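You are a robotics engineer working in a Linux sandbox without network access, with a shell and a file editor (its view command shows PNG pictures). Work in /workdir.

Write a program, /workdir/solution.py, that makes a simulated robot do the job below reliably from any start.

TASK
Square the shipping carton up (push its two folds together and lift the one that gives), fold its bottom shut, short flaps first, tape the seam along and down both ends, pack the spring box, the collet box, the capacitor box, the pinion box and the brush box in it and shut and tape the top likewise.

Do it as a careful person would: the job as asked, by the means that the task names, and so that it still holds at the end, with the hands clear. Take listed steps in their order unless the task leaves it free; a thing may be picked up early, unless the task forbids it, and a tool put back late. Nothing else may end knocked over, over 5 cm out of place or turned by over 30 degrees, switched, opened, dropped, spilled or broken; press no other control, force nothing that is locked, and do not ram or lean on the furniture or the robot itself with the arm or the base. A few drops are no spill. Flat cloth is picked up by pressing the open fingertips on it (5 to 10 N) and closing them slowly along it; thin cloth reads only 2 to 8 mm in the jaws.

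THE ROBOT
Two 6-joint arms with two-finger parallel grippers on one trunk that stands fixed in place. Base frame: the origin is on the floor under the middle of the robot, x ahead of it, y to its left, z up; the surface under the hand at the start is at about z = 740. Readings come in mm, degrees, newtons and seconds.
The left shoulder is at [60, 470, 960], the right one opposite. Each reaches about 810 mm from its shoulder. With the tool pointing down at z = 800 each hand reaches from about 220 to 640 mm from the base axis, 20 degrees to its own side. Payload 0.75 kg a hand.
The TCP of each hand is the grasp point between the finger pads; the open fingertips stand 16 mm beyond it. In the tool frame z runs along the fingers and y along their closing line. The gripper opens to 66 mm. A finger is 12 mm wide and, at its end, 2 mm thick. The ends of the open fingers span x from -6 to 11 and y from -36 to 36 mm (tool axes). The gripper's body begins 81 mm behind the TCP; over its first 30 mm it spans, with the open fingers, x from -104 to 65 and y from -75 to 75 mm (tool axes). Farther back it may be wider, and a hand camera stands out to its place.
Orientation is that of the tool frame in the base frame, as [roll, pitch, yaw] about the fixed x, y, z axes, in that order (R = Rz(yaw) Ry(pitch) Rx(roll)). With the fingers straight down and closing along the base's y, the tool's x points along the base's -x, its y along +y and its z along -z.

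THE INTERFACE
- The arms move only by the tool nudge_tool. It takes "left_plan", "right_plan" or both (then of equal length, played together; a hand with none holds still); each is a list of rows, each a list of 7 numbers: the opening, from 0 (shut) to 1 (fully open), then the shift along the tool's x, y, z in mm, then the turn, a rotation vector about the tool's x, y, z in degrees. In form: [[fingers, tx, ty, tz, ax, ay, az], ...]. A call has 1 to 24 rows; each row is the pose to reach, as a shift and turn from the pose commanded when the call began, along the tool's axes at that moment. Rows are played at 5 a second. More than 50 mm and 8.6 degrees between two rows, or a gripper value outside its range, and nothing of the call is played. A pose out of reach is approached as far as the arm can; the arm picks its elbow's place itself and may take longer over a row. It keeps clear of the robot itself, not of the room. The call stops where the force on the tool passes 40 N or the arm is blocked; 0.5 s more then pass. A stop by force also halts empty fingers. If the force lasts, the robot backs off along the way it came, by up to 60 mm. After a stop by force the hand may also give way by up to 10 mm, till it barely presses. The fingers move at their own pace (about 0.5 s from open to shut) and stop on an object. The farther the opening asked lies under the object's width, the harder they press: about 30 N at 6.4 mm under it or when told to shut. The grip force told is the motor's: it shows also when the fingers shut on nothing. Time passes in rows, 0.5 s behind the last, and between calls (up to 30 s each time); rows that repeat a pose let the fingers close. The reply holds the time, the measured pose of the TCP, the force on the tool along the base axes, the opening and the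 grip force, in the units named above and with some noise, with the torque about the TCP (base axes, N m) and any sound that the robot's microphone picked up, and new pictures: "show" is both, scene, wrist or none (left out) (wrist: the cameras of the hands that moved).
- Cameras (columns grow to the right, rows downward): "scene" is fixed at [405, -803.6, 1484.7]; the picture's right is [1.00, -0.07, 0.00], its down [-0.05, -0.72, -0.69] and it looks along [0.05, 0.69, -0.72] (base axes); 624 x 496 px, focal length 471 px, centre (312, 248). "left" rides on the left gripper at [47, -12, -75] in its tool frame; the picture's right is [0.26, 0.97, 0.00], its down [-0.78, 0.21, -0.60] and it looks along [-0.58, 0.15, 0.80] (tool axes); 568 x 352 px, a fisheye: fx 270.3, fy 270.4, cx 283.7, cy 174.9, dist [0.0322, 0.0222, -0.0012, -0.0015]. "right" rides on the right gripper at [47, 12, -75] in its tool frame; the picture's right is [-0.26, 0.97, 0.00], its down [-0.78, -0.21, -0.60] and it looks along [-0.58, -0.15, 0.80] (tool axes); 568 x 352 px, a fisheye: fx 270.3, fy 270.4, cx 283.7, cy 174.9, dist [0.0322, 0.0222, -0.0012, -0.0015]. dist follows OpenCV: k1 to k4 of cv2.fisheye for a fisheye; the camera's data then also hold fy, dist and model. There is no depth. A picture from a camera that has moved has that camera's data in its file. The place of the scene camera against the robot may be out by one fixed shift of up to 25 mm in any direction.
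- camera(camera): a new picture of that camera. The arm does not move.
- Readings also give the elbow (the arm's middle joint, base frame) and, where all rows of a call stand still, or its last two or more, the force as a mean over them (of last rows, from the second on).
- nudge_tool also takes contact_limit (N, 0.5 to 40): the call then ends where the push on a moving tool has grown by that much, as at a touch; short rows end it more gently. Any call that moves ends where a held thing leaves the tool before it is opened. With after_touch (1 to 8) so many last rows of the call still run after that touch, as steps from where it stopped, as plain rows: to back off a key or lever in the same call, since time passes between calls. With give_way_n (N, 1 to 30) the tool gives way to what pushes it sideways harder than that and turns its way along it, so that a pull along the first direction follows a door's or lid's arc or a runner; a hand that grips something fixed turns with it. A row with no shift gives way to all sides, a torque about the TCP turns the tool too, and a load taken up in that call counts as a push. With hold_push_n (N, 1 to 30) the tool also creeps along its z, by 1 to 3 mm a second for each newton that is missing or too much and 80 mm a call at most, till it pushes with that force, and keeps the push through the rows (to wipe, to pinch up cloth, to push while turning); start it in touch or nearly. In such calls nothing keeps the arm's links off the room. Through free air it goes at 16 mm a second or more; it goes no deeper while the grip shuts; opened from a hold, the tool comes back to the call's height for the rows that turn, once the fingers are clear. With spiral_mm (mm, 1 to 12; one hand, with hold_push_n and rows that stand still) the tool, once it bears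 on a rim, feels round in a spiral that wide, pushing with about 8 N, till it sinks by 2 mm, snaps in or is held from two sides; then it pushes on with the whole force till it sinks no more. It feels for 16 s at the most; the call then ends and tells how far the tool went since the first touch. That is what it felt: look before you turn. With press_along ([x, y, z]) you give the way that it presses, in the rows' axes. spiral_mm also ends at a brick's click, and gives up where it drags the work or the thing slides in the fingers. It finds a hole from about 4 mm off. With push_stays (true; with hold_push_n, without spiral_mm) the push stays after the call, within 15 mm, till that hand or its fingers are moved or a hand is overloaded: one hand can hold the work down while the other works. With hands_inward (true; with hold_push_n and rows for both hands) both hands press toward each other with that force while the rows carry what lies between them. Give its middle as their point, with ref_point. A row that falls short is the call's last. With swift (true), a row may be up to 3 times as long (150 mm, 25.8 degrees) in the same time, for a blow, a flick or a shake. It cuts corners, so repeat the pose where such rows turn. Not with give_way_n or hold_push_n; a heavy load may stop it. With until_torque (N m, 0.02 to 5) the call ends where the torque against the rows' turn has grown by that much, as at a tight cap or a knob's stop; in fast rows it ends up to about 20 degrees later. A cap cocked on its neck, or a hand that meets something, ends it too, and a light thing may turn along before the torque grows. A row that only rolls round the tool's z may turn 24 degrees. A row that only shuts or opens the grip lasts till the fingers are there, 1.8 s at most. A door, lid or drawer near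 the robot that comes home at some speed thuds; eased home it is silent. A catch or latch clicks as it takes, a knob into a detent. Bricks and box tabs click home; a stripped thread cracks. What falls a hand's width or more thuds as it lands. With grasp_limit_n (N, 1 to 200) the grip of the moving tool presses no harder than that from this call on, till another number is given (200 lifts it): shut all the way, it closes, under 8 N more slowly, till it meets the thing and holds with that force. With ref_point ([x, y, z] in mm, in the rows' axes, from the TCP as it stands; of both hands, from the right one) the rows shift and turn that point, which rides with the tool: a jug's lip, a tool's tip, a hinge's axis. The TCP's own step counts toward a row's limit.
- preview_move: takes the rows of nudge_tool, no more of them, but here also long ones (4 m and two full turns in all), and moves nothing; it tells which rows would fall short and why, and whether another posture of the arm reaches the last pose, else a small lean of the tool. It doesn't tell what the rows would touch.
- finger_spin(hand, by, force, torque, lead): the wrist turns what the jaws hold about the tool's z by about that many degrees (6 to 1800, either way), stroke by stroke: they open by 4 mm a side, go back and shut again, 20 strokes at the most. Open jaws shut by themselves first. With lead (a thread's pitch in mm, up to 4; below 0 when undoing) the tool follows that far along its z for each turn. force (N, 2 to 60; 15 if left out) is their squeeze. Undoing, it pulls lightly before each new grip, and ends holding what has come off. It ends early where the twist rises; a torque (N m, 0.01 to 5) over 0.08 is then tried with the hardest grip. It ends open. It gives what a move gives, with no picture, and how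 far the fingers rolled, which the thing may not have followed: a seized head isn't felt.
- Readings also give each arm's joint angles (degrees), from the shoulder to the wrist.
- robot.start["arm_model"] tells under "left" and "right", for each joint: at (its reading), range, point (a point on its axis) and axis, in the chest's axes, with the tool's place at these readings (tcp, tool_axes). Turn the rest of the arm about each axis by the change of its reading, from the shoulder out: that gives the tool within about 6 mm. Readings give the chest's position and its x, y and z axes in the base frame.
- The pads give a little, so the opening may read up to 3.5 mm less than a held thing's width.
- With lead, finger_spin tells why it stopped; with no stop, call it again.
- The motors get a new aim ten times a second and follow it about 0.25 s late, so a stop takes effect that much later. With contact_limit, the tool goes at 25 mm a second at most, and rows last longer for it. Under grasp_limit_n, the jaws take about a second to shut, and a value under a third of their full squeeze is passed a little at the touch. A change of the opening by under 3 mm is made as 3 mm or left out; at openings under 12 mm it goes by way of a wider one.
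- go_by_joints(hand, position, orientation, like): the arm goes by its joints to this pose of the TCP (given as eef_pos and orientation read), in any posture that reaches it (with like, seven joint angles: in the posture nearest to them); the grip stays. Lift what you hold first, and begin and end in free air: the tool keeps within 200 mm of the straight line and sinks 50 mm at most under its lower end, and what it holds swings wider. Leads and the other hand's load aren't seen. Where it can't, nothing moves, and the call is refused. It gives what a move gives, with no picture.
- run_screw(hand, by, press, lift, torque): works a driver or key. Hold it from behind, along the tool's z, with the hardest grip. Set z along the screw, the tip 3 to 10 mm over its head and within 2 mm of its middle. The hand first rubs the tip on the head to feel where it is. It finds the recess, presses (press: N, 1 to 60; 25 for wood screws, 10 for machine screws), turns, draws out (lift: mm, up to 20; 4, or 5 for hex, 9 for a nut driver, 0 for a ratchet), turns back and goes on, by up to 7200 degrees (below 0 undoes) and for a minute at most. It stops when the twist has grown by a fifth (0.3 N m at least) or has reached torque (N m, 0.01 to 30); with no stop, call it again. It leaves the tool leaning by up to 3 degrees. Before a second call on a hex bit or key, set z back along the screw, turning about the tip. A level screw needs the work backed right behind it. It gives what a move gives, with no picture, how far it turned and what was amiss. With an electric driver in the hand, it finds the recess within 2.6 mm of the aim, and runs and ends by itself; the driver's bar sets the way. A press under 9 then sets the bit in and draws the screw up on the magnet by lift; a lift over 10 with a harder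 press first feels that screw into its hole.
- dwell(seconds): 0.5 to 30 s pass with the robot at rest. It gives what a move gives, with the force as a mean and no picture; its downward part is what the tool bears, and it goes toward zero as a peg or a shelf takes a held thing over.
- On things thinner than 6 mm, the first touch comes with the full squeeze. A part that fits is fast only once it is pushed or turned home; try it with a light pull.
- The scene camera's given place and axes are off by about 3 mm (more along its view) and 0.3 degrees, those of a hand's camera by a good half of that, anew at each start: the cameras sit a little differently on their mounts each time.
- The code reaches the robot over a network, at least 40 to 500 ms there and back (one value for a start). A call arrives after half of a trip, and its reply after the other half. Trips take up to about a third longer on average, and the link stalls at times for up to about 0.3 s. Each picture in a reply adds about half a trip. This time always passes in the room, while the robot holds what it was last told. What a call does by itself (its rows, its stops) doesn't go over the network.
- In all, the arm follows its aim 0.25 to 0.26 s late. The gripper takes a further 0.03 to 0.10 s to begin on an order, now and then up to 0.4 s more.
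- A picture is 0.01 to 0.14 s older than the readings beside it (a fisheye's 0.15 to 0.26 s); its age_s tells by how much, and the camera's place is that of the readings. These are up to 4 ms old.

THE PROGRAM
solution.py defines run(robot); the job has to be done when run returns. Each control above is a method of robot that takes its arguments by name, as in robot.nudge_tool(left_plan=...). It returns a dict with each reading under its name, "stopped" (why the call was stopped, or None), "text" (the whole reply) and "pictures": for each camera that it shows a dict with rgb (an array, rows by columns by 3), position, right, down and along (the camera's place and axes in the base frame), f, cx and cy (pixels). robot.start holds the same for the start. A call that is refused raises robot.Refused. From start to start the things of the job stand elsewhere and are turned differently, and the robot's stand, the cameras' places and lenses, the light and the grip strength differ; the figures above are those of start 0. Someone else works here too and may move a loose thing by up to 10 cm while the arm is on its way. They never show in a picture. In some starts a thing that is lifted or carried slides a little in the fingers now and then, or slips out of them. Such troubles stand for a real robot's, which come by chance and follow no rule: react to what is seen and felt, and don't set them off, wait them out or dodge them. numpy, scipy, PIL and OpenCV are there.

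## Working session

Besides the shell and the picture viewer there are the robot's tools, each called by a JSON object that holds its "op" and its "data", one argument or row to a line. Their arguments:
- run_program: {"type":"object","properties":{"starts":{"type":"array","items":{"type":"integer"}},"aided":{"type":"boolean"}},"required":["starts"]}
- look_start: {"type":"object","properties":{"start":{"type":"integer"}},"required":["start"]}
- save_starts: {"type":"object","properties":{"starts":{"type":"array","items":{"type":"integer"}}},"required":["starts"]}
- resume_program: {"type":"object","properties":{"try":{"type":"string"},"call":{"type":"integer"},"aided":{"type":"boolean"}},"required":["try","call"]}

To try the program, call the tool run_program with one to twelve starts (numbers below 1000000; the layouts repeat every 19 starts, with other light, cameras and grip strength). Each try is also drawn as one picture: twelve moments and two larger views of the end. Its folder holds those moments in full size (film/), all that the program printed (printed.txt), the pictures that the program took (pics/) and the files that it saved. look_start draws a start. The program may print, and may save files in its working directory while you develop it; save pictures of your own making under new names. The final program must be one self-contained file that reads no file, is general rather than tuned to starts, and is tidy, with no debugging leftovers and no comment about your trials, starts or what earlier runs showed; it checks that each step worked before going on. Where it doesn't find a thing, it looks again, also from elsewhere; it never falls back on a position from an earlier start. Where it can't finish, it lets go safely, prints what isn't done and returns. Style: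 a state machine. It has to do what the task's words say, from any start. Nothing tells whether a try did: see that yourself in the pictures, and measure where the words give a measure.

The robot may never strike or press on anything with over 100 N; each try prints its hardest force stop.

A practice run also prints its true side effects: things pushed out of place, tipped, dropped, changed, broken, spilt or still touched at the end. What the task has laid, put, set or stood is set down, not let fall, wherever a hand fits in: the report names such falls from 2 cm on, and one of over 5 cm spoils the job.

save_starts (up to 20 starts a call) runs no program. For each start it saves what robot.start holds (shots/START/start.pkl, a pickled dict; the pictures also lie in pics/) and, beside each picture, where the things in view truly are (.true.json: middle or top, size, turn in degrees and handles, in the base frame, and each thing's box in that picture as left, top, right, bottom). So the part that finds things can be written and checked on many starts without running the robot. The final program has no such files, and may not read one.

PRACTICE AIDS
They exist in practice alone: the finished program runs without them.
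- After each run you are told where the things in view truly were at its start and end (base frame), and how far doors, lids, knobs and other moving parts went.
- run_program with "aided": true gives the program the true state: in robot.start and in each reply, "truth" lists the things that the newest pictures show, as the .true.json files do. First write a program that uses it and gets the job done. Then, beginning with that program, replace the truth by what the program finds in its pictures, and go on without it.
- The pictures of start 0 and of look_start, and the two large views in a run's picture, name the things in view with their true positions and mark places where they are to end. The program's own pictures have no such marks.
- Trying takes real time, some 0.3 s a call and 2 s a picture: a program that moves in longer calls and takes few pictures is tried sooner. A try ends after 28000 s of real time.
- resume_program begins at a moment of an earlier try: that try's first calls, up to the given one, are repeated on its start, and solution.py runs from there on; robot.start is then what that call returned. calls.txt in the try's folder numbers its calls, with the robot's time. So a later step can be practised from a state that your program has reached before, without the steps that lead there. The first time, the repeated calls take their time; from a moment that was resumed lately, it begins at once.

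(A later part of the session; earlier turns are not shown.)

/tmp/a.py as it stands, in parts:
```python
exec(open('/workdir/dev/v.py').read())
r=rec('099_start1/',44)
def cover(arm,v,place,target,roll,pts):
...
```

```bash
cd /workdir; cat src/20_arms.py
```

```text
# ---------------------------------------------------------------- the arms

Goal = namedtuple("Goal", "pose grip push", defaults=(None, NO_PUSH))


class Arm:
    """Kinematics and state of one arm, with a model of its soft, sticky joints.

    Poses and joint angles are the true ones: the robot's readings plus the offsets that calibration has found.
    """

    UPPER, FORE, HAND, TIP, CRANK = 305.94, 300.0, 216.0, 16.0, 11.31
    LOW = np.array([-173, -102, 6, -173, -103, -173.0])
    HIGH = np.array([173, 68, 175, 173, 124, 173.0])
    STRETCH = 601.0
    BENCH = Block(upright([-200, 0, 400], 0), np.array([390.0, 700, 435]))
    TABLE_TOP = Block(upright([600, 0, TABLE - 50], 0), np.array([400.0, 900, 50]))
    STIFFNESS = np.radians([85, 265, 227, 48, 70, 25])
    STRAIN = np.array([5.3, 9, 9, 9, 9, 9])
    FRICTION = np.array([0.30, 0.30, 0.45, 0.2, 0.17, 0.33])
    DRAG = np.array([0, 0.055, 0, 0, 0, 0])
    SAG = np.array([0, 0.19, 0.14, 1.4, 0.65, 0])
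    FINGER_BALLS = np.array([[0, 30, -12, 12], [0, -30, -12, 12], [0, 35, -55, 26], [0, -35, -55, 26]], float)
    BODY_BALLS = np.array([[0, -56, -110, 21], [0, 56, -110, 21], [0, -28, -110, 24], [0, 28, -110, 24], [51, 0, -100, 17],
                           [-82, 0, -135, 27], [-45, 0, -135, 18], [0, 0, -145, 38], [0, 0, -216, 48]], float)
    HAND_BALLS = np.vstack([FINGER_BALLS, BODY_BALLS])

    def __init__(self, name, reply):
        self.name = name
        side = 1 if name == "left" else -1
        self.shoulder = np.array([60.0, 470.0 * side, 960.0])
        self.signs = np.array([-side, 1, 1, -side, 1, -side], float)
        self.offsets, self.base = np.zeros(6), np.zeros(3)
        self.read(reply)
        self.grip = 1.0
        self.load, self.contact = None, np.zeros(3)
        self.cargo = np.zeros((0, 4))
        self.rest()

    def read(self, reply):
        tool = Rotation.from_euler("xyz", reply[self.name + "_orientation"], degrees=True).as_matrix()
        self.told = Pose(np.array(reply[self.name + "_eef_pos"], float), tool).back(-self.TIP)
        self.joints = np.delete(np.array(reply[self.name + "_joint angles"], float), 2) + self.offsets
        self.opening = reply[self.name + "_opening"]

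    def as_told(self, joints):
        """The pose that the robot takes the hand to have at these true joint angles."""
        return self.forward(joints - self.offsets) - self.base

    @property
    def correction(self):
        """What turns the robot's idea of a pose near the hand into the true one."""
        return self.forward(self.joints) @ self.as_told(self.joints).inverse()

    @property
    def pose(self):
        return self.correction @ self.told

    def calibrate(self, offsets, base):
        """Adds to the joints' offsets and to the shift of the arm's base."""
        self.offsets, self.joints, self.aim = self.offsets + offsets, self.joints + offsets, self.aim + offsets
        self.base, self.shoulder = self.base + base, self.shoulder + base

    def rest(self):
        """Takes the measured pose for the commanded one, as the robot does after a stop."""
        self.sent, self.aim, self.push = self.told, self.joints.copy(), NO_PUSH
        self.drift, self.trim, self.synced = np.zeros(6), np.zeros(6), False

    @property
    def target(self):
        return self.forward(self.aim)

    def chain(self, joints):
        """The hand's pose, and a point and the direction of every joint's axis."""
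        q = joints * self.signs
        waist = turn(Z, q[0])
        elbow = self.shoulder + waist @ turn(Y, q[1] + self.CRANK) @ Z * self.UPPER
        fore = waist @ turn(Y, q[1] + q[2] - 90)
        wrist = elbow + fore[:, 0] * self.FORE
        twisted = fore @ turn(X, q[3])
        bent = twisted @ turn(Y, q[4])
        hand = Pose(wrist + bent[:, 0] * self.HAND, bent @ turn(X, q[5]) @ turn(Y, 90))
        points = np.array([self.shoulder, self.shoulder, elbow, wrist, wrist, wrist])
        ways = np.array([Z, waist[:, 1], waist[:, 1], fore[:, 0], twisted[:, 1], bent[:, 0]])
        return hand, points, ways * self.signs[:, None]

    def forward(self, joints):
        return self.chain(joints)[0]

    def slack(self, pose):
        """How much farther out the wrist could be; the shoulder's range shortens a low reach."""
        wrist = pose.back(self.HAND).p - self.shoulder
        rise = 90 - self.CRANK - self.HIGH[1] + 0.5 - azimuth([norm(wrist[:2]), wrist[2]])
        return min(self.STRETCH, (self.UPPER + self.FORE) * cos(max(rise, 0))) - norm(wrist)

    def postures(self, pose):
        """Both sets of joint angles that give a pose, whatever the joints' ranges."""
        wrist = pose.back(self.HAND).p - self.shoulder
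        span = min(norm(wrist), self.UPPER + self.FORE - 0.5)
        rise = np.degrees(np.arccos((self.UPPER ** 2 + span ** 2 - self.FORE ** 2) / (2 * self.UPPER * span)))
        knee = np.degrees(np.arccos((self.UPPER ** 2 + self.FORE ** 2 - span ** 2) / (2 * self.UPPER * self.FORE)))
        arm = [azimuth(wrist), azimuth([wrist[2], norm(wrist[:2])]) - rise - self.CRANK, 180 - knee + self.CRANK]
        m = (turn(Z, arm[0]) @ turn(Y, arm[1] + arm[2] - 90)).T @ pose.R @ turn(Y, -90)
        twist, roll = azimuth([-m[2, 0], m[1, 0]]), azimuth([m[0, 2], m[0, 1]])
        bend = np.degrees(np.arccos(np.clip(m[0, 0], -1, 1)))
        return [np.array(arm + wrist_joints) * self.signs
                for wrist_joints in ([twist, bend, roll], [wrap(twist + 180), -bend, wrap(roll + 180)])]

    def margin(self, joints):
        return float(min((joints - self.offsets - self.LOW).min(), (self.HIGH + self.offsets - joints).min()))

    def within_reach(self, pose):
        """The pose, leant toward the shoulder as far as the arm's length demands."""
        axis = np.cross(pose.R[:, 2], pose.p - self.shoulder)
        for lean in range(70):
            leant = pose.turned(unit(axis), lean) if lean else pose
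            if self.slack(leant) >= 0:
                return leant
        raise Unreachable(f"the {self.name} arm is too short")

    def solve(self, pose, near=None):
        """Joint angles for a pose: those nearest to `near`, or those with the wrist bent forward."""
        options = self.postures(self.within_reach(pose))
        joints = options[0] if near is None else min(options, key=lambda q: np.abs(q - near).sum())
        if self.margin(joints) < -12:
            raise Unreachable(f"the {self.name} arm's joints end before {np.round(joints)}")
        return np.clip(joints, self.LOW + self.offsets, self.HIGH + self.offsets)

    def room(self, poses, blocks):
        """How far the hand's body keeps from blocks."""
        centres = np.array([pose.at(self.BODY_BALLS[:, :3]) for pose in poses])
        return min((gap(block, centres) - self.BODY_BALLS[:, 3]).min() for block in blocks)

    def ease(self, poses, blocks=()):
        """How far the arm keeps from its limits and from blocks along a way, and the joint angles to begin with."""
        way = poses[:1]
        for pose in poses[1:]:
            count = int(max(way[-1].angle_to(pose) / 12, norm(pose.p - way[-1].p) / 50)) + 1
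            way += [way[-1].toward(pose, (i + 1) / count) for i in range(count)]
        spare = min(10 + min(self.slack(pose) for pose in way) / 3, 2 * self.room(way, [self.BENCH, self.TABLE_TOP, *blocks]))
        options = [self.postures(self.within_reach(pose)) for pose in way]
        results = []
        for first in options[0]:
            joints, worst = first, spare
            for pair in options:
                after = min(pair, key=lambda q: np.abs(q - joints).sum())
                worst = min(worst, self.margin(after) + 8, abs(after[4]) - 10, (70 - np.abs(after - joints).max()) / 1.5)
                joints = after
            results.append((min(worst, 25) - (first[4] < 0), first))
        return max(results, key=lambda result: result[0])

    def torques(self, joints, place, force):
        """Joint torques (N m) that a force at a place makes."""
        _, points, ways = self.chain(joints)
        return np.einsum("ij,ij->i", np.cross(place - points, force), ways) / 1000

    def command(self, joints, push):
        """The pose to command so that the arm comes to these joint angles and pushes with this force."""
        hand, points, ways = self.chain(joints)
        weights = [((points[2] + points[3]) / 2, 8.8, 3), (hand.back(156).p, 7.8, 6), ((points[1] + points[2]) / 2, 7.8, 2)]
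        gravity = sum(self.torques(joints, place, -weight * Z) * (np.arange(6) < count) for place, weight, count in weights)
        effort = self.torques(joints, hand.at(self.contact), push)
        if self.load is not None:
            effort = effort + self.torques(joints, hand.at(self.load[1]), self.load[0] * Z)
        friction = (self.FRICTION + self.DRAG * np.abs(gravity)) * self.drift
        strain = np.clip(effort / self.STIFFNESS, -self.STRAIN, self.STRAIN)
        return self.as_told(joints - self.SAG * gravity + strain + friction + self.trim)

    def balls(self, joints, laden=True):
        """Spheres (x, y, z, radius) that enclose the hand, what it holds and the arm."""
        hand, points, _ = self.chain(joints)
        local = np.vstack([self.HAND_BALLS, self.cargo]) if laden else self.HAND_BALLS
        links = np.vstack([np.linspace(points[1], points[2], 5)[2:-1], np.linspace(points[2], points[3], 6)[:-1]])
        return np.vstack([np.column_stack([hand.at(local[:, :3]), local[:, 3]]), np.column_stack([links, np.full(len(links), 48)])])


class Rig:
    """Moves both arms."""

    READY = np.array([5, -25, 105, 0, 85, 0.0])

    def __init__(self, robot):
        self.robot = robot
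        self.left, self.right = self.arms = Arm("left", robot.start), Arm("right", robot.start)
        self.obstacles = lambda: []
        self.rips = 0

    def call(self, control, **arguments):
        reply = getattr(self.robot, control)(**arguments)
        if "left_eef_pos" in reply:
            for arm in self.arms:
                arm.read(reply)
        self.rips += sum(line.count("rip") for line in reply["text"].splitlines() if line.startswith("heard"))
        return reply

    def halt(self, reason):
        for arm in self.arms:
            arm.rest()
        raise Blocked(reason)

    def wait(self, seconds):
        self.call("dwell", seconds=seconds)

    def play(self, tracks, **options):
        """Runs tracks {arm: [(joints, grip, push), ...]} of equal length."""
        rows = {arm: [] for arm in tracks}
        for knots in zip(*tracks.values()):
            steps = {}
            for arm, (joints, grip, push) in zip(tracks, knots):
                arm.drift = np.clip(arm.drift + (joints - arm.aim) / 0.2, -1, 1)
                arm.aim, arm.grip, arm.push = joints, min(grip, 1.0), push
                steps[arm] = (rows[arm][-1][0] if rows[arm] else arm.sent), arm.command(joints, push)
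            parts = max(int(max(norm(a.back(Arm.TIP).p - b.back(Arm.TIP).p) / 46, a.angle_to(b) / 8.3)) + 1
                        for a, b in steps.values())
            for arm, (a, b) in steps.items():
                rows[arm] += [(a.toward(b, (i + 1) / parts), arm.grip) for i in range(parts)]
        count = len(next(iter(rows.values())))
        chunk = -(-count // -(-count // 24))
        for first in range(0, count, chunk):
            plans = {}
            for arm in tracks:
                origin = arm.sent.back(Arm.TIP)
                part = rows[arm][first:first + chunk]
                plans[arm.name + "_plan"] = [[float(v) for v in (grip, *origin.local(pose.back(Arm.TIP).p),
                                                                 *to_vector(origin.R.T @ pose.R))] for pose, grip in part]
                arm.sent = part[-1][0]
            reply = self.call("nudge_tool", **plans, **options)
            if reply["stopped"] or "would meet" in reply["text"].replace("would meet the robot's body", ""):
                self.halt(reply["stopped"] or "the arms would meet")
            if "out of reach" in reply["text"]:
                for arm in tracks:
                    arm.synced = False

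    def move(self, ways, step=25.0, sweep=6.0, **options):
        """Takes hands along straight lines through {arm: goal or goals}, `step` mm and `sweep` degrees a row."""
        ways = {arm: [g if isinstance(g, Goal) else Goal(g) for g in (way if isinstance(way, list) else [way])]
                for arm, way in ways.items()}
        legs = max(len(way) for way in ways.values())
        last = {arm: Goal(arm.target, arm.grip, arm.push) for arm in ways}
        tracks = {arm: [] for arm in ways}
        for leg in range(legs):
            goals = {arm: way[min(leg, len(way) - 1)] for arm, way in ways.items()}
            goals = {arm: Goal(arm.within_reach(g.pose), last[arm].grip if g.grip is None else g.grip, g.push)
                     for arm, g in goals.items()}
            count = max(int(max(norm(g.pose.p - last[arm].pose.p) / step, g.pose.angle_to(last[arm].pose) / sweep,
                                norm(g.push - last[arm].push) / 4)) + 1 for arm, g in goals.items())
            shares = list(np.arange(1, count + 1) / count)
            if leg == legs - 1:
                shares[-1:] = [1 - 0.4 / count, 1 - 0.1 / count, 1]
            for arm, goal in goals.items():
                for share in shares:
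                    near = tracks[arm][-1][0] if tracks[arm] else arm.aim
                    joints = arm.solve(last[arm].pose.toward(goal.pose, share), near)
                    if np.abs(joints - near).max() > 100:
                        raise Unreachable(f"the {arm.name} wrist would have to flip")
                    tracks[arm].append((joints, goal.grip, last[arm].push + share * (goal.push - last[arm].push)))
            last = goals
        self.play(tracks, **options)

    def insist(self, stages, most):
        """Takes hands through stages {arm: goal}; a hand that falls behind pushes up to `most` harder than its goal says."""
        extra = dict.fromkeys(stages[0], 0.0)
        for goals in stages:
            for _ in range(3):
                self.move({arm: goal._replace(push=goal.push + extra[arm] * unit(goal.push)) for arm, goal in goals.items()}, step=8)
                lags = {arm: (arm.target.p - arm.pose.p) @ unit(goal.push) for arm, goal in goals.items()}
                self.note(np.array(list(extra.values())))
                extra = {arm: np.clip(extra[arm] + 0.2 * lag, -2, most) for arm, lag in lags.items()}
                if max(lags.values()) < 6:
                    break

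    def jaws(self, grips, rows=4, **options):
        self.play({arm: [(arm.aim, grip, arm.push)] * rows for arm, grip in grips.items()}, **options)

    def settle(self, arms, tolerance=2.0, rounds=3):
        """Makes up for what the joints' friction has left of the way; for hands in free air."""
        for _ in range(rounds):
            astray = [arm for arm in arms if norm(arm.pose.p - arm.target.p) > tolerance]
            if not astray:
                return
            for arm in astray:
                levers = np.array([arm.torques(arm.aim, arm.pose.p, force)[:3] for force in np.eye(3)]) * np.radians(1000)
                error = np.r_[np.linalg.solve(levers.T @ levers + 0.3 * np.eye(3), levers.T @ (arm.target.p - arm.pose.p)), 0, 0, 0]
                error[np.abs(error) < 0.05] = 0
                onward = error * arm.drift > 0.5 * np.abs(error)
                arm.trim = np.clip(arm.trim + np.where(onward, error, 0.3 * error), -1.5, 1.5)
                arm.drift = np.where(error != 0, np.sign(error), arm.drift)
            self.play({arm: [(arm.aim, arm.grip, arm.push)] * 2 for arm in astray})

    def sync(self, arm, joints):
        """Goes to nearby joint angles by an absolute order, after which the commanded pose is known again."""
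        arm.drift, arm.trim = np.sign(joints - arm.aim), np.zeros(6)
        pose = arm.command(joints, NO_PUSH)
        try:
            reply = self.call("go_by_joints", hand=arm.name, position=pose.back(Arm.TIP).p.tolist(),
                              orientation=Rotation.from_matrix(pose.R).as_euler("xyz", degrees=True).tolist(),
                              like=np.insert(joints - arm.offsets, 2, 0).tolist())
        except self.robot.Refused:
            return
        if reply["stopped"]:
            self.halt(reply["stopped"])
        arm.sent, arm.aim, arm.push, arm.synced = pose, joints, NO_PUSH, True

    def clearance(self, arm, joints, blocks):
        """How far the arm keeps from the table, the other arm and each block."""
        balls = arm.balls(joints)
        other = self.arms[arm is self.left]
        theirs = other.balls(other.aim)
        gaps = [balls[:, 2] - TABLE - 45 - balls[:, 3],
                (np.linalg.norm(balls[:, None, :3] - theirs[:, :3], axis=2) - theirs[:, 3]).min(1) - balls[:, 3]]
        gaps += [gap(block, balls[:, :3]) - balls[:, 3] for block in blocks + [arm.BENCH]]
        return np.array([values.min() for values in gaps])

    def route(self, arm, joints):
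        """Joint angles to pass on the way to `joints` so as to keep clear of everything."""
        def raised(q, height):
            pose = arm.forward(q) + height * Z
            try:
                return [arm.solve(pose, q)] if height else []
            except Unreachable:
                return []

        def worst(stops):
            samples = [a + (b - a) * share for a, b in zip(stops, stops[1:])
                       for share in np.linspace(0, 1, int(np.abs(b - a).max() / 6) + 2)]
            return min((self.clearance(arm, q, blocks) - enough).min() for q in samples)

        blocks = self.obstacles()
        enough = np.minimum(np.minimum(self.clearance(arm, arm.aim, blocks), self.clearance(arm, joints, blocks)) - 3, 25)
        best, most = None, -np.inf
        for middle, height in itertools.product(([], [self.READY]), (0, 60, 130, 220)):
            stops = [arm.aim] + raised(arm.aim, height) + middle + raised(joints, height) + [joints]
            room = worst(stops)
            if room > most:
                best, most = stops, room
            if room >= 0:
                break
        return best

    def travel(self, arm, goal, grip=None, near=None, pace=7.0):
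        """Takes a hand through free air to a pose or to joint angles."""
        joints = arm.solve(goal, near) if isinstance(goal, Pose) else goal
        stops = self.route(arm, joints)
        arm.trim = np.zeros(6)
        for a, b in zip(stops, stops[1:]):
            if a[4] * b[4] < 0:
                if grip not in (None, arm.grip):
                    self.jaws({arm: grip})
                self.sync(arm, b)
                continue
            count = int(1.5 * (np.abs(b - a) * [1.8, 1.8, 1.6, 0.8, 1, 0.7]).max() / pace) + 2
            shares = (1 - cos(np.arange(1, count + 1) * 180 / count)) / 2
            self.play({arm: [(a + (b - a) * share, arm.grip if grip is None else grip, NO_PUSH) for share in shares]})
        if not arm.synced or np.abs(arm.joints - joints).max() > 8 or norm(arm.pose.p - arm.target.p) > 18:
            self.sync(arm, joints)
        if np.abs(arm.joints - joints).max() > 8:
            raise Blocked(f"the {arm.name} arm did not get there")

    def begin(self, arm, ways, grip=None, avoid=(), enough=25):
        """Takes a hand to the start of the easiest of {choice: poses}, earlier ones winning ties; gives the choice."""
        rated = {choice: arm.ease(poses, avoid) for choice, poses in ways.items()}
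        choice = max(rated, key=lambda c: min(rated[c][0], enough))
        if rated[choice][0] < -8:
            raise Unreachable(f"the {arm.name} arm finds no way to do that there")
        self.travel(arm, ways[choice][0], grip, near=rated[choice][1])
        return choice
```

```bash
cd /workdir; cat src/30_vision.py; cat dev/v.py
```

```text
# ---------------------------------------------------------------- pictures

def ramp(value, low, high):
    return np.clip((value - low) / (high - low), 0, 1)


def cast(blocks, origin, rays):
    """For each ray, the distance to the first block that it meets, that block's number and the normal there."""
    turns = np.array([block.pose.R for block in blocks], np.float32)
    starts = np.array([block.pose.local(origin) for block in blocks], np.float32)[:, :, None]
    halves = np.array([block.half for block in blocks], np.float32)[:, :, None]
    inverse = 1 / (turns.transpose(0, 2, 1) @ rays.T.astype(np.float32) + np.float32(1e-9))
    middle, spread = -starts * inverse, halves * np.abs(inverse)
    enter = (middle - spread).max(1)
    enter[(enter > (middle + spread).min(1)) | (enter < 0)] = 1e6
    first, each = enter.argmin(0), np.arange(len(rays))
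    return enter[first, each], first, turns[first, :, (middle - spread)[first, :, each].argmax(1)]


class View:
    """A picture, its camera, and the maps of colour that tell the things apart.

    The camera lies off its given pose by a shift and a turn `x`, which are known to within `spread`.
    """

    HUES = {"brush": (6, 0.22), "pinion": (45, 0.33), "spring": (84, 0.24), "collet": (146, 0.1), "capacitor": (232, 0.1),
            "tape": (62, 0.42)}
    FINGER = np.array([[8, -1, 2], [8, 5, 2], [31, -1, -58], [31, 26, -58], [33, -1, -80], [33, 38, -80]], float)

    def __init__(self, name, picture, correction, arms):
        self.name = name
        given = Pose(np.array(picture["position"], float), axes(picture["along"], np.array(picture["right"], float)))
        self.pose = self.given = correction @ given
        self.x, self.spread = np.zeros(6), np.repeat((0.7, 0.07) if name == "scene" else (1.5, 0.35), 3)
        self.focal = np.array([picture["f"], picture.get("fy", picture["f"])], float)
        self.centre = np.array([picture["cx"], picture["cy"]], float) - 0.5
        self.warp = None if picture.get("dist") is None else np.r_[1, picture["dist"]][::-1]
        rgb = np.asarray(picture["rgb"], np.float32)
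        self.size = np.array(rgb.shape[1::-1])
        red, green, blue = np.log(cv2.GaussianBlur(rgb, (0, 0), 0.7) + 12).transpose(2, 0, 1)
        self.light, self.chroma = (red + green + blue) / 3, np.dstack([red - green, green - blue])
        self.clear = self.unhidden(arms)
        self.table, self.tints = np.array([0.18, 0.15]), {}

    def make(self, x):
        return Pose(self.given.p + x[:3], from_vector(x[3:]) @ self.given.R)

    def adjust(self, x):
        self.x, self.pose = x, self.make(x)

    def project(self, points, pose=None):
        local = (pose or self.pose).local(points)
        if self.warp is None:
            return self.centre + self.focal * local[..., :2] / np.maximum(local[..., 2:], 1)
        radius = np.hypot(local[..., :1], local[..., 1:2]) + 1e-9
        angle = np.arctan2(radius, local[..., 2:])
        return self.centre + self.focal * local[..., :2] / radius * angle * np.polyval(self.warp, np.minimum(angle, 1.5) ** 2)

    def rays(self, pixels):
        flat = (pixels - self.centre) / self.focal
        radius = np.hypot(flat[:, :1], flat[:, 1:]) + 1e-9
        angle = np.arctan(radius)
        for _ in range(0 if self.warp is None else 5):
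            angle = radius / np.polyval(self.warp, np.minimum(angle, 1.5) ** 2)
        return np.hstack([flat / radius * np.sin(angle), np.cos(angle)]) @ self.pose.R.T

    def unhidden(self, arms):
        """1 where no part of the robot is in the picture."""
        clear = np.ones(self.size[::-1], np.float32)
        for arm in arms:
            if arm.name == self.name:
                for side in (1, -1):
                    corners = (self.FINGER + Y * arm.opening / 2) * [1, side, 1]
                    corners = arm.pose.at(np.vstack([corners, corners * [-1, 1, 1]]))
                    points = np.linspace(corners[:, None], corners, 6).reshape(-1, 3)
                    cv2.fillConvexPoly(clear, cv2.convexHull(self.project(points).astype(np.int32)), 0)
                continue
            for *place, radius in arm.balls(arm.joints, laden=False):
                if self.pose.local(place)[2] > radius:
                    pixel = self.project(place)
                    cv2.circle(clear, pixel.astype(int), int(self.focal[0] * (radius + 6) / self.pose.local(place)[2]), 0, -1)
        return clear

    def at(self, image, pixels, beyond=cv2.BORDER_REPLICATE):
        pixels = np.asarray(pixels, np.float32)
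        return cv2.remap(image, pixels.reshape(-1, *pixels.shape[-2:]), None, cv2.INTER_LINEAR,
                         borderMode=beyond).reshape(pixels.shape[:-1] + image.shape[2:])

    def shows(self, pixels):
        return self.at(self.clear, pixels, cv2.BORDER_CONSTANT) > 0.99

    def table_chroma(self, covers):
        """The chroma at places on the table that look bare."""
        points = np.array(list(itertools.product(range(380, 620, 10), range(-600, 330, 10), [TABLE])))
        pixels = self.project(points)
        bare = self.shows(pixels)
        if covers:
            bare &= cast([Block(block.pose, block.half + 15) for block in covers], self.pose.p, self.rays(pixels))[0] > 1e5
        chroma = self.at(self.chroma, pixels)[bare]
        return chroma[(chroma.min(1) > 0.06) & (chroma.max(1) < 0.45)]

    def tint(self, kind):
        """How much each pixel has the colour of a kind of thing: 0 for not at all, 1 or more for plainly."""
        if kind not in self.tints:
            chroma = self.chroma - self.table
            if kind == "carton":
                tint = ramp(chroma @ [-0.5, 1], 0.01, 0.13) * ramp(chroma[..., 0], -0.4, -0.25)
            elif kind == "gun":
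                tint = np.maximum(self.tint("brush hue"), self.tint("tape hue"))
            elif kind in BOXES:
                tint = np.maximum(self.tint(kind + " hue"), self.tint("glare"))
            elif kind in ("table", "glare"):
                unlike = np.linalg.norm(chroma, axis=2)
                light = self.light - np.median(self.light[unlike <= max(0.05, unlike.min())])
                tint = ramp(unlike, 0.12, 0.06) * ramp(light, -0.8, -0.5) if kind == "table" else ramp(unlike, 0.07, 0.15) * ramp(light, 0, 0.15)
            else:
                hue, least = self.HUES[kind.split()[0]]
                a, b = (chroma + [0.17, 0.13]).transpose(2, 0, 1)
                tint = 3 * ramp(np.hypot(a, b), least, least + 0.48) * ramp(np.abs(wrap(np.degrees(np.arctan2(b, a)) - hue)), 26, 16)
                tint = cv2.morphologyEx(tint, cv2.MORPH_CLOSE, np.ones((3, 3)))
            self.tints[kind] = tint.astype(np.float32)
        return self.tints[kind]


# ---------------------------------------------------------------- fitting shapes to pictures

Edges = namedtuple("Edges", "block local pixel normal outline")


def places(blocks, number, local):
    origins, turns = np.array([block.pose.p for block in blocks]), np.array([block.pose.R * block.half for block in blocks])
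    return origins[number] + np.einsum("nij,nj->ni", turns[number], local)


def edge_points(blocks, spacing):
    """Points on all edges: the block's number, the place as a share of its half size and the edge's direction."""
    rows = []
    for (number, block), axis in itertools.product(enumerate(blocks), range(3)):
        count = int(2 * block.half[axis] / spacing)
        along = np.outer((2 * np.arange(count) + 1) / max(count, 1) - 1, np.eye(3)[axis])
        for a, b in itertools.product((1, -1), repeat=2):
            local = along + [(0, a, b), (a, 0, b), (a, b, 0)][axis]
            rows.append(np.column_stack([np.full(count, number), local, np.tile(block.pose.R[:, axis], (count, 1))]))
    rows = np.vstack(rows)
    return rows[:, 0].astype(int), rows[:, 1:4], rows[:, 4:]


def edges_in(view, kind, blocks, covers=(), masked=True):
    """The points where a view should show a thing's outline, with the normal outward, or a carton's inner edges."""
    number, local, direction = edge_points(blocks, 9 if kind == "carton" else 5)
    points = places(blocks, number, local)
    pixel = view.project(points)
    keep = np.flatnonzero(view.shows(pixel) if masked else view.pose.local(points)[:, 2] > 0)
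    depth = cast(blocks + list(covers), view.pose.p, view.rays(pixel[keep]))[0]
    keep = keep[depth > np.linalg.norm(points[keep] - view.pose.p, axis=1) - 2]
    tangent = view.project(points[keep] + direction[keep]) - pixel[keep]
    normal = tangent[:, ::-1] * [1, -1] / (np.linalg.norm(tangent, axis=1, keepdims=True) + 1e-9)
    beside = pixel[keep] + np.array([-3.5, -0.7, 0.7, 3.5])[:, None, None] * normal
    depth, _, face = cast(blocks, view.pose.p, view.rays(beside.reshape(-1, 2)))
    depth, face = depth.reshape(4, len(keep)), face.reshape(4, len(keep), 3)
    hit = depth < 1e5
    outline = (hit[0] == hit[1]) & (hit[2] == hit[3]) & (hit[1] != hit[2])
    inner = hit.all(0) & ((np.abs((face[0] * face[3]).sum(1)) < 0.87) | (np.abs(depth[1] - depth[2]) > 25))
    useful = outline | inner & (kind == "carton")
    normal[hit[3] & outline] *= -1
    return Edges(number[keep][useful], local[keep][useful], pixel[keep][useful], normal[useful], outline[useful])


def contrasts(view, kind, edges, reach):
    """How strongly the picture shows each edge at each whole offset along its normal, from -reach to reach."""
    if not len(edges.block):
        return np.zeros((0, 2 * reach + 1))
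    across = np.arange(-reach - 3, reach + 4)[:, None] * edges.normal[:, None]
    along = np.array([-1.5, 0, 1.5])[:, None, None, None] * (edges.normal[:, None, ::-1] * [1, -1])
    pixels = edges.pixel[:, None] + across + along

    def drop(image, weights):
        return ndimage.correlate1d(view.at(image, pixels).mean(0), weights, axis=1)[:, 3:-3]

    outline = drop(view.tint(kind), [0.25, 0.35, 0.4, 0, -0.4, -0.35, -0.25])
    inner = np.tanh(np.abs(drop(view.light, [0.1, 0.35, 0.55, 0, -0.55, -0.35, -0.1])) / 0.25)
    shown = ndimage.minimum_filter1d(view.shows(pixels[1]), 5, axis=1)[:, 3:-3]
    return np.where(edges.outline[:, None], np.maximum(outline, 0), 0.8 * inner) * shown


def evidence(views, kind, thing, covers=()):
    """For each point on a thing's edges: its block, whether it is on the outline, and whether its view confirms it."""
    blocks = thing.blocks()
    edges = [edges_in(view, kind, blocks, covers) for view in views]
    confirmed = [contrasts(view, kind, found, 2).max(1) > 0.3 for view, found in zip(views, edges)]
    return np.concatenate([e.block for e in edges]), np.concatenate([e.outline for e in edges]), np.concatenate(confirmed)


def support(views, kind, thing, covers=()):
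    """The share of a thing's outline that the views confirm. A scrap counts for little, the gun's handle for half."""
    block, outline, confirmed = evidence(views, kind, thing, covers)
    parts = [outline & (block == 0), outline & (block > 0)] if kind == "gun" else [outline]
    return np.mean([confirmed[part].sum() / (part.sum() + 5) for part in parts])


def merit(views, carton, covers):
    """How many of the pictures' edges a carton explains, less those that it claims in vain."""
    edges = [edges_in(view, "carton", carton.blocks(), covers) for view in views]
    return sum((np.minimum(contrasts(view, "carton", found, 3).max(1), 0.8) - 0.35) @ np.where(found.outline, 1, 0.5)
               for view, found in zip(views, edges))


def fit(views, kind, make, spread, reaches, covers=()):
    """Adjusts a thing and the cameras till its edges lie on those in the pictures.

    `make` builds the thing from numbers that are 0 to within `spread`; edges are sought within `reaches` pixels.
    """
    count = len(spread)
    spread = np.concatenate([spread] + [view.spread for view in views])
    x = np.concatenate([np.zeros(count)] + [view.x for view in views])
    for reach in reaches:
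        shapes = [make(x[:count] + step).blocks() for step in np.vstack([np.zeros(count), 0.1 * np.eye(count)])]
        slopes, misses, weights = [], [], []
        for index, view in enumerate(views):
            edges = edges_in(view, kind, shapes[0], covers)
            points = [places(shape, edges.block, edges.local) for shape in shapes]
            moved = [view.project(p) for p in points[1:]]
            moved += [view.project(points[0], view.make(view.x + step)) for step in 0.1 * np.eye(6)]
            slope = np.zeros((len(edges.block), len(x)))
            slope[:, np.r_[:count, count + 6 * index + np.arange(6)]] = ((moved - edges.pixel) * edges.normal).sum(2).T / 0.1
            offsets, seen = np.arange(-reach, reach + 1), contrasts(view, kind, edges, reach)
            best = (np.minimum(seen, 0.8 + 0.2 * seen) * np.exp(-(offsets / reach) ** 2)).argmax(1)
            strength = seen[np.arange(len(best)), best]
            peak = np.maximum(seen - 0.5 * strength[:, None], 0) * (np.abs(offsets - offsets[best, None]) <= 2)
            slopes.append(slope)
            misses.append(peak @ offsets / (peak.sum(1) + 1e-9))
            weights.append(ramp(strength, 0.15, 0.6) * np.where(edges.outline, 1, 0.5))
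        slopes, misses, weights = np.vstack(slopes), np.concatenate(misses), np.concatenate(weights)
        change, scale = np.zeros(len(x)), max(reach / 4, 0.8)
        for tolerance in (2 * scale, scale, scale):
            trusted = slopes.T * weights / (1 + ((misses - slopes @ change) / tolerance) ** 2) / (1.5 * scale) ** 2
            change = np.linalg.solve(trusted @ slopes + np.diag(spread ** -2), trusted @ misses - x / spread ** 2)
        x = x + change
        for view, part in zip(views, x[count:].reshape(-1, 6)):
            view.adjust(part)
    return make(x[:count])


def search(views, kind, thing, radius, turns, count=3):
    """Slides and turns a thing over the table; gives it at the few places where its outline suits the views best."""
    stride = 12 if kind == "carton" else 7
    steps = np.arange(-radius, radius + 1, stride)
    shifts = np.array(list(itertools.product(steps, steps, [0])), float)
    scores, turned = np.zeros((len(turns), len(shifts))), [thing.moved(thing.pose.turned(Z, angle)) for angle in turns]
    for view in views:
        blur = np.clip(0.6 * stride * view.focal[0] / norm(thing.pose.p - view.pose.p), 1.5, 7)
        tint = cv2.GaussianBlur(np.minimum(view.tint(kind), 1), (0, 0), blur)
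        for score, option in zip(scores, turned):
            blocks = option.blocks()
            edges = edges_in(view, kind, blocks, masked=False)
            some = np.flatnonzero(edges.outline)[::edges.outline.sum() // 50 + 1]
            if len(some):
                pixels = view.project(places(blocks, edges.block[some], edges.local[some]) + shifts[:, None])
                inside, outside = (view.at(tint, pixels + side * 1.3 * blur * edges.normal[some]) for side in (-1, 1))
                score += ((inside - outside) * view.shows(pixels)).mean(1)
    found = []
    for _ in range(count):
        angle, place = np.unravel_index(scores.argmax(), scores.shape)
< truncated lines 266-267 >
... shifts[place], axis=1) < 30)] = -9
    return found


def spots(views, kind, height):
    """Where patches of a thing's colour lie if they are at that height over the work area, the largest first."""
    found = []
    for view in views:
        _, _, stats, centres = cv2.connectedComponentsWithStats((view.tint(kind + " hue") * view.clear > 0.6).astype(np.uint8))
        rays = view.rays(centres[1:])
        distances = (height - view.pose.p[2]) / np.minimum(rays[:, 2], -0.01)
        found += zip(stats[1:, 4] * (distances / view.focal[0]) ** 2, view.pose.p + distances[:, None] * rays)
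    chosen = []
    for area, place in sorted(found, key=lambda spot: -spot[0]):
        if area > 250 and 180 < place[0] < 850 and -850 < place[1] < 550 and all(norm(place - other) > 25 for other in chosen):
            chosen.append(place)
    return chosen


class Eyes:
    """Takes pictures and finds the things in them."""

    SURE, PLAIN, FAINT = 0.9, 0.8, 0.6

    def __init__(self, rig):
        self.rig = rig
        self.arms = {arm.name: arm for arm in rig.arms}
        self.scene_place = np.array(rig.robot.start["pictures"]["scene"]["position"], float)
        self.scene_correction = upright(np.zeros(3), 0)
        self.table = {name: np.array([0.18, 0.15]) for name in ("scene", "left", "right")}

    def views(self, *names):
        views = []
        for name in names:
            picture = self.rig.call("camera", camera=name)["pictures"][name]
            view = View(name, picture, self.arms[name].correction if name in self.arms else self.scene_correction, self.rig.arms)
            view.table = self.table[name]
            views.append(view)
        return views

    def balance(self, views, covers):
        """Learns the table's colour as one camera shows it; the table is less yellow than a carton on it."""
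        chroma = np.vstack([view.table_chroma(covers) for view in views])
        if len(chroma) > 100:
            yellow = chroma @ [-0.5, 1]
            self.table[views[0].name] = np.median(chroma[yellow <= np.percentile(yellow, 80 if covers else 55)], 0)
        for view in views:
            view.table, view.tints = self.table[view.name], {}

    def refine(self, views, kind, guess, covers=(), reaches=(14, 10, 7, 5, 3, 3)):
        """Fits a thing that rests on the table, starting from a guess; gives it and its support."""
        spread, free = [25, 25, 12], []
        if kind == "carton" and guess.shear > 10:
            free = [flap for flap in range(4) if guess.bends[flap] != 90]
            spread += [0.7 if 90 in guess.bends else 12] + [15] * len(free)

        def make(x):
            thing = guess.moved(guess.pose.turned(Z, x[2]) + [x[0], x[1], 0])
            if len(x) > 3:
                bends = np.array(guess.bends)
                bends[free] += x[4:]
                thing = Carton(thing.pose, guess.shear + x[3], tuple(bends))
                thing = thing.settled() if thing.lying else thing
            return thing

        starts = [view.x for view in views]
        thing = fit(views, kind, make, spread, reaches, covers)
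        share = support(views, kind, thing, covers)
        for view, start in zip(views, starts):
            view.adjust(start)
        return thing, share

    def locate(self, views, kind, guess, covers=(), radius=130, turns=range(-40, 41, 10)):
        """Finds a thing at or round the place where it is expected; gives it and its support."""
        best = self.refine(views, kind, guess, covers)
        for option in search(views, kind, guess, radius, turns) if best[1] < self.SURE else []:
            best = max(best, self.refine(views, kind, option, covers), key=lambda result: result[1])
            if best[1] >= self.SURE:
                break
        return best

    def carton(self, views, guesses, covers):
        """Finds the carton as the guess that suits the views best, trying every bend of each flap; gives it and its support."""
        def worth(carton):
            return merit(views, carton, covers)

        def swept(carton):
            for flap in (1, 3, 0, 2) if carton.shear > 14 and not carton.lying else ():
                if carton.bends[flap] != 90 and (flap % 2 or max(carton.bends[1:4:2]) < 35):
                    carton = max([carton] + [carton.bent([flap], bend) for bend in np.arange(-92.0, 61 if flap % 2 else 101, 8)], key=worth)
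            return self.refine(views, "carton", carton, covers, (7, 5, 3, 3))

        results = [swept(self.refine(views, "carton", guess, covers)[0]) for guess in guesses]
        for guess in guesses:
            if max(results, key=lambda result: worth(result[0]))[1] < self.PLAIN:
                results.append(swept(self.locate(views, "carton", guess, covers)[0]))
        return max(results, key=lambda result: worth(result[0]))

    def free_places(self, views, covers):
        """Places for a box: well inside the table's front and left edges, and clear of what is neither table nor known."""
        grid = np.mgrid[150:680:5, -450:600:5, TABLE:TABLE + 1].transpose(3, 1, 2, 0)[0]
        points, covers = grid.reshape(-1, 3), [Block(block.pose, block.half + 6) for block in covers]
        votes, steps, options = np.full(len(points), -0.05), np.arange(-800, 900, 5), []
        for view in views:
            pixels = view.project(points)
            bare = cast(covers, view.pose.p, view.rays(pixels))[0] > 1e5
            votes += (view.at(view.tint("table"), pixels) - 0.5) * view.shows(pixels) * bare
        for yaw in range(-24, 25, 2):
            outward = (points @ turn(Z, yaw))[:, :2] * [-1, 1]
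            totals = np.histogram2d(*outward.T, steps, weights=votes * (points[:, 0] < 600))[0].cumsum(0).cumsum(1)
            corner = steps[1:][list(np.unravel_index(totals.argmax(), totals.shape))]
            options.append((totals.max(), (corner - outward).min(1).reshape(grid.shape[:2])))
        depth = max(options, key=lambda option: option[0])[1]
        unknown = ndimage.binary_opening((votes.reshape(depth.shape) < -0.25) & (depth > 15), np.ones((5, 5)))
        free = (depth > 42) & ~ndimage.binary_dilation(unknown, np.hypot(*np.mgrid[-70:71:5, -70:71:5]) <= 70)
        return grid[::3, ::3][free[::3, ::3] & (grid[::3, ::3, 0] < 600)]

    def tape_is_whole(self, views, carton, depth):
        """Whether a band more orange than the card beside it runs along the seam and so far down both ends."""
        lid = fit(views, "carton", lambda x: carton.moved(carton.pose.turned(Z, x[2]) + [x[0], x[1], 0]), [8, 8, 4], (10, 7, 5, 3, 3)).lid
        end, across = Carton.LENGTH / 2 + Carton.BOARD, np.outer([-58, -50, -42, -10, 0, 10, 42, 50, 58], Y)
        path = [(x * X, Z) for x in range(-100, 101, 20)]
        path += [(side * end * X - z * Z, side * X) for side in (1, -1) for z in range(10, depth + 1, 20)]
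        verdicts = []
        for place, normal in path:
            points, surpluses = lid.at(place + across), []
            for view in views:
                pixels = view.project(points)
                if unit(view.pose.p - lid.at(place)) @ lid.R @ normal > 0.2 and view.shows(pixels).all():
                    orange = view.at(view.chroma, pixels).sum(1)
                    surpluses.append(np.median(orange[3:6]) - np.median(np.delete(orange, [3, 4, 5])))
            verdicts += [max(surpluses) > 0.25] if surpluses else []
        return all(verdicts) and len(verdicts) > 0.75 * len(path)

    def find(self, views, kind, shapes, covers):
        """Finds the gun, or a box that is in full view, by its colour and as one of its shapes; gives it and its support."""
        best = None, 0.0
        colour, radius, turns = ("tape", 63, range(-180, 180, 12)) if kind == "gun" else (kind, 21, range(0, 180, 15))
        for shape in shapes:
            free = [place for place in spots(views, colour, shape.pose.p[2]) if all(gap(block, place) > 5 for block in covers)]
            for place in free[:8]:
                for option in search(views, kind, shape.moved(Pose(place, shape.pose.R)), radius, turns, 2):
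                    thing, share = self.refine(views, kind, option, covers, (7, 5, 3, 3))
                    if kind == "gun" or any(view.shows(view.project(thing.footprint())).all() for view in views):
                        best = max(best, (thing, share - 0.15 * (shape is not shapes[0])), key=lambda result: result[1])
                if best[1] >= self.SURE:
                    return best
            if best[1] >= self.PLAIN:
                break
        return best

    def register(self, view, carton):
        """Finds a hand camera's pose from the carton that it shows."""
        view.spread = np.repeat([15, 4.0], 3)
        for right, down in itertools.product((0, 5, -5), repeat=2):
            view.adjust(np.r_[0, 0, 0, view.given.R @ [right, down, 0]])
            fit([view], "carton", lambda x: carton, [], (32, 28, 20, 14, 10, 7, 5, 3, 3))
            if support([view], "carton", carton) > self.PLAIN:
                return True
        return False

    def calibrate(self, scene, carton, shots):
        """Finds the errors of the scene camera and of the arms from views of the flat carton: {arm: [(joints, view)]}."""
        scene.spread = np.array([0.1, 0.1, 12, 0.15, 0.15, 0.05])
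        guess = carton
        carton = fit([scene], "carton", lambda x: guess.moved(guess.pose.turned(Z, x[2]) + [x[0], x[1], 0]), [25, 25, 12], (7, 5, 3, 3))
        for arm, taken in shots.items():
            self.balance([view for _, view in taken], carton.blocks())
        shots = {arm: [shot for shot in taken if self.register(shot[1], carton)] for arm, taken in shots.items()}
        if min(len(taken) for taken in shots.values()) < 4:
            raise Setback("the hand cameras do not show the carton well")
        spread = np.r_[12, 12, np.tile([1, 0.7, 0.8, 2.5, 2.5, 3, 4, 4, 3], 2)]

        def misses(x):
            rows = [x / spread]
            for (arm, taken), errors in zip(shots.items(), x[2:].reshape(2, 9)):
                for joints, view in taken:
                    camera = (arm.forward(joints + errors[:6]) + errors[6:]) @ arm.forward(joints).inverse() @ view.given
                    error = camera @ view.pose.inverse()
                    rows += [(error.at(carton.pose.p) - carton.pose.p - [x[0], x[1], 0]) / 1.5, to_vector(error.R) / 0.5]
            return np.concatenate(rows)

        x = optimize.least_squares(misses, np.zeros(len(spread)), loss="soft_l1", f_scale=2).x
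        for arm, errors in zip(shots, x[2:].reshape(2, 9)):
            arm.calibrate(errors[:6], errors[6:])
        shift = np.r_[x[:2], 0]
        self.scene_correction = (scene.pose + shift) @ scene.given.inverse() @ self.scene_correction
        return carton.moved(carton.pose + shift)

    def held_gun(self, views, hold, covers):
        """The hand's pose in the frame of the gun that it holds, and the support for it."""
        hand, starts, results = self.arms["right"].pose, [view.x for view in views], []
        for pivot in (0, 14, -14, 28):
            def make(x):
                return Gun(hand @ Pose(x[:3], from_vector(x[3:] + pivot * Y)) @ hold.inverse())

            gun = fit(views, "gun", make, [6, 0.5, 6, 0.3, 10, 0.3], (20, 14, 10, 7, 5, 3, 3), covers)
            results.append((gun.pose.inverse() @ hand, support(views, "gun", gun, covers)))
            for view, start in zip(views, starts):
                view.adjust(start)
            if results[-1][1] > self.PLAIN:
                break
        return max(results, key=lambda result: result[1])
"""offline vision helpers"""
import sys,glob,pickle,json,time
exec(compile(''.join(open(f).read() for f in sorted(glob.glob('/workdir/src/*.py'))),'src','exec'))
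np.set_printoptions(suppress=True, precision=1, linewidth=200)
def truth(s):
    T={}
    for c in('scene','left','right'):
        for t in json.load(open(f'/workdir/shots/{s}/pics/000_{c}.true.json'))['things']: T[t['name']]=t
    return T
def overlay(view,rgb,things,s=2,covers=()):
    im=cv2.resize(np.ascontiguousarray(rgb[:,:,::-1]),None,fx=s,fy=s,interpolation=cv2.INTER_CUBIC)
    m=cv2.resize(view.clear,None,fx=s,fy=s,interpolation=cv2.INTER_NEAREST)<0.5
    im[m]=im[m]*0.8+np.array([35,0,20])
    for kind,thing in things:
        e=edges_in(view,kind,thing.blocks(),covers)
        ok=contrasts(view,kind,e,2).max(1)>0.3
        for p,o,k in zip(e.pixel,e.outline,ok):
            cv2.circle(im,(((p+0.5)*s-0.5)*16).astype(int),18,((0,255,0) if o else (255,160,0)) if k else ((0,0,255) if o else (255,0,255)),-1,cv2.LINE_AA,4)
    return im
I=upright(np.zeros(3),0)
def sheet(ims,cols,name='/tmp/m.png',scale=1.0):
    h,w=max(i.shape[0] for i in ims),max(i.shape[1] for i in ims)
    ims=[cv2.copyMakeBorder(i,0,h-i.shape[0],0,w-i.shape[1],cv2.BORDER_CONSTANT) for i in ims]
    while len(ims)%cols: ims.append(ims[0]*0)
    o=np.vstack([np.hstack(ims[i:i+cols]) for i in range(0,len(ims),cols)])
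    cv2.imwrite(name,cv2.resize(o,None,fx=scale,fy=scale,interpolation=cv2.INTER_AREA))
class Plain(namedtuple('Plain','pose half')):
    def blocks(s): return [Block(s.pose,s.half)]
def flat_truth(T):
    t=T['shipping carton']; R=axes(-turn(Z,t['yaw'])@Y,heading(t['yaw']))
    return Carton(Pose(np.array(t['centre'])+R@[75,4.6,0],R),2.0,(0.0,)*8)
h=open('/workdir/dev/harness.py').read(); exec(h[h.index('def true_carton'):h.index('class Dev')])
def unplain(v):
    if isinstance(v,tuple) and v and isinstance(v[0],str): return globals()[v[0]](*[unplain(u) for u in v[1:]])
    if isinstance(v,dict): return {k:unplain(u) for k,u in v.items()}
    return [unplain(u) for u in v] if isinstance(v,list) else v
class Rec: pass
def load(f):
    r=Rec(); r.__dict__=pickle.load(open(f,'rb')); r.n=int(f[-8:-4]); r.name=f.split('/')[-2]+':%d'%r.n
    for k in('carton','guesses','boxes','gun','gun_hold','scene'): setattr(r,k,unplain(getattr(r,k)))
    r.arms=[Arm(n,r.last) for n in('left','right')]
    for a,c in zip(r.arms,r.calib): a.calibrate(*c)
    r.E=Eyes.__new__(Eyes); r.E.arms={a.name:a for a in r.arms}; r.views=[]
    for n,p in r.pics.items():
        p['rgb']=cv2.imdecode(np.frombuffer(p['rgb'],np.uint8),1)[:,:,::-1]
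        v=View(n,p,r.scene if n=='scene' else r.E.arms[n].correction,r.arms); v.table=r.table[n]; v.rgb=p['rgb']; r.views.append(v)
    r.covers=[b.blocks()[0] for b in r.boxes.values()]+(r.gun.bulk() if r.gun and r.gun_hold is None else [])
    def true(e=None):
        c=true_carton(r.truth,e or (r.guesses or [r.carton])[0]); return c.moved(c.pose+r.gauge)
    r.true=true
    return r
def recs(run,caller=None,state=None):
    for f in sorted(glob.glob(f'/workdir/runs/{run}*/rec_*.pkl')):
        d=pickle.load(open(f,'rb'))
        if (caller is None or d.get('caller') in caller.split(',')) and (state is None or d.get('state') in state.split(',')): yield load(f)
def rec(run,n): return load(glob.glob(f'/workdir/runs/{run}*/rec_{n:04d}.pkl')[0])
```

```bash
cd /workdir; sed -i "s|r=rec('099_start1/',44)|r=load('/workdir/runs/099_start1/rec_0044.pkl')|" /tmp/a.py; time python /tmp/a.py
```

```text
left ((250, 50, 1200), (500, 0), -90) 0.8 0.8 0.0 [ 300.   50. 1111.] [ 64.   1.  83.  -9.  61. 139.]
left ((350, 350, 1150), (450, 50), -90) 0.67 0.98 0.49 [ 379.  294. 1069.] [ 6. -0. 96. 42. 92. 16.]
left ((400, 125, 1200), (350, 0), 180) 0.66 1.0 0.88 [ 393.  107. 1099.] [ 33.  20.  61.  38.  91. 104.]
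left ((450, 125, 1150), (500, 300), -90) 0.64 1.0 0.99 [ 452.  167. 1057.] [  51.   22.   63.  -32.   89. -150.]
right ((300, -375, 1150), (600, -400), 90) 0.78 0.78 0.0 [ 359. -389. 1068.] [  4. -35. 127.  21.  51.  84.]
right ((400, -600, 1200), (650, -450), 90) 0.65 1.0 0.44 [ 452. -580. 1114.] [-34.  11.  71.  39. 103.  26.]
right ((400, -600, 1200), (400, -550), 0) 0.54 1.0 0.85 [ 400. -580. 1100.] [  -8.   -2.   83.  -16.   96. -100.]
right ((350, -375, 1150), (650, -400), 90) 0.77 1.0 1.0 [ 409. -389. 1068.] [  3. -25. 120.  23.  49.  81.]
real	0m10.458s
user	0m10.575s
sys	0m0.072s
```

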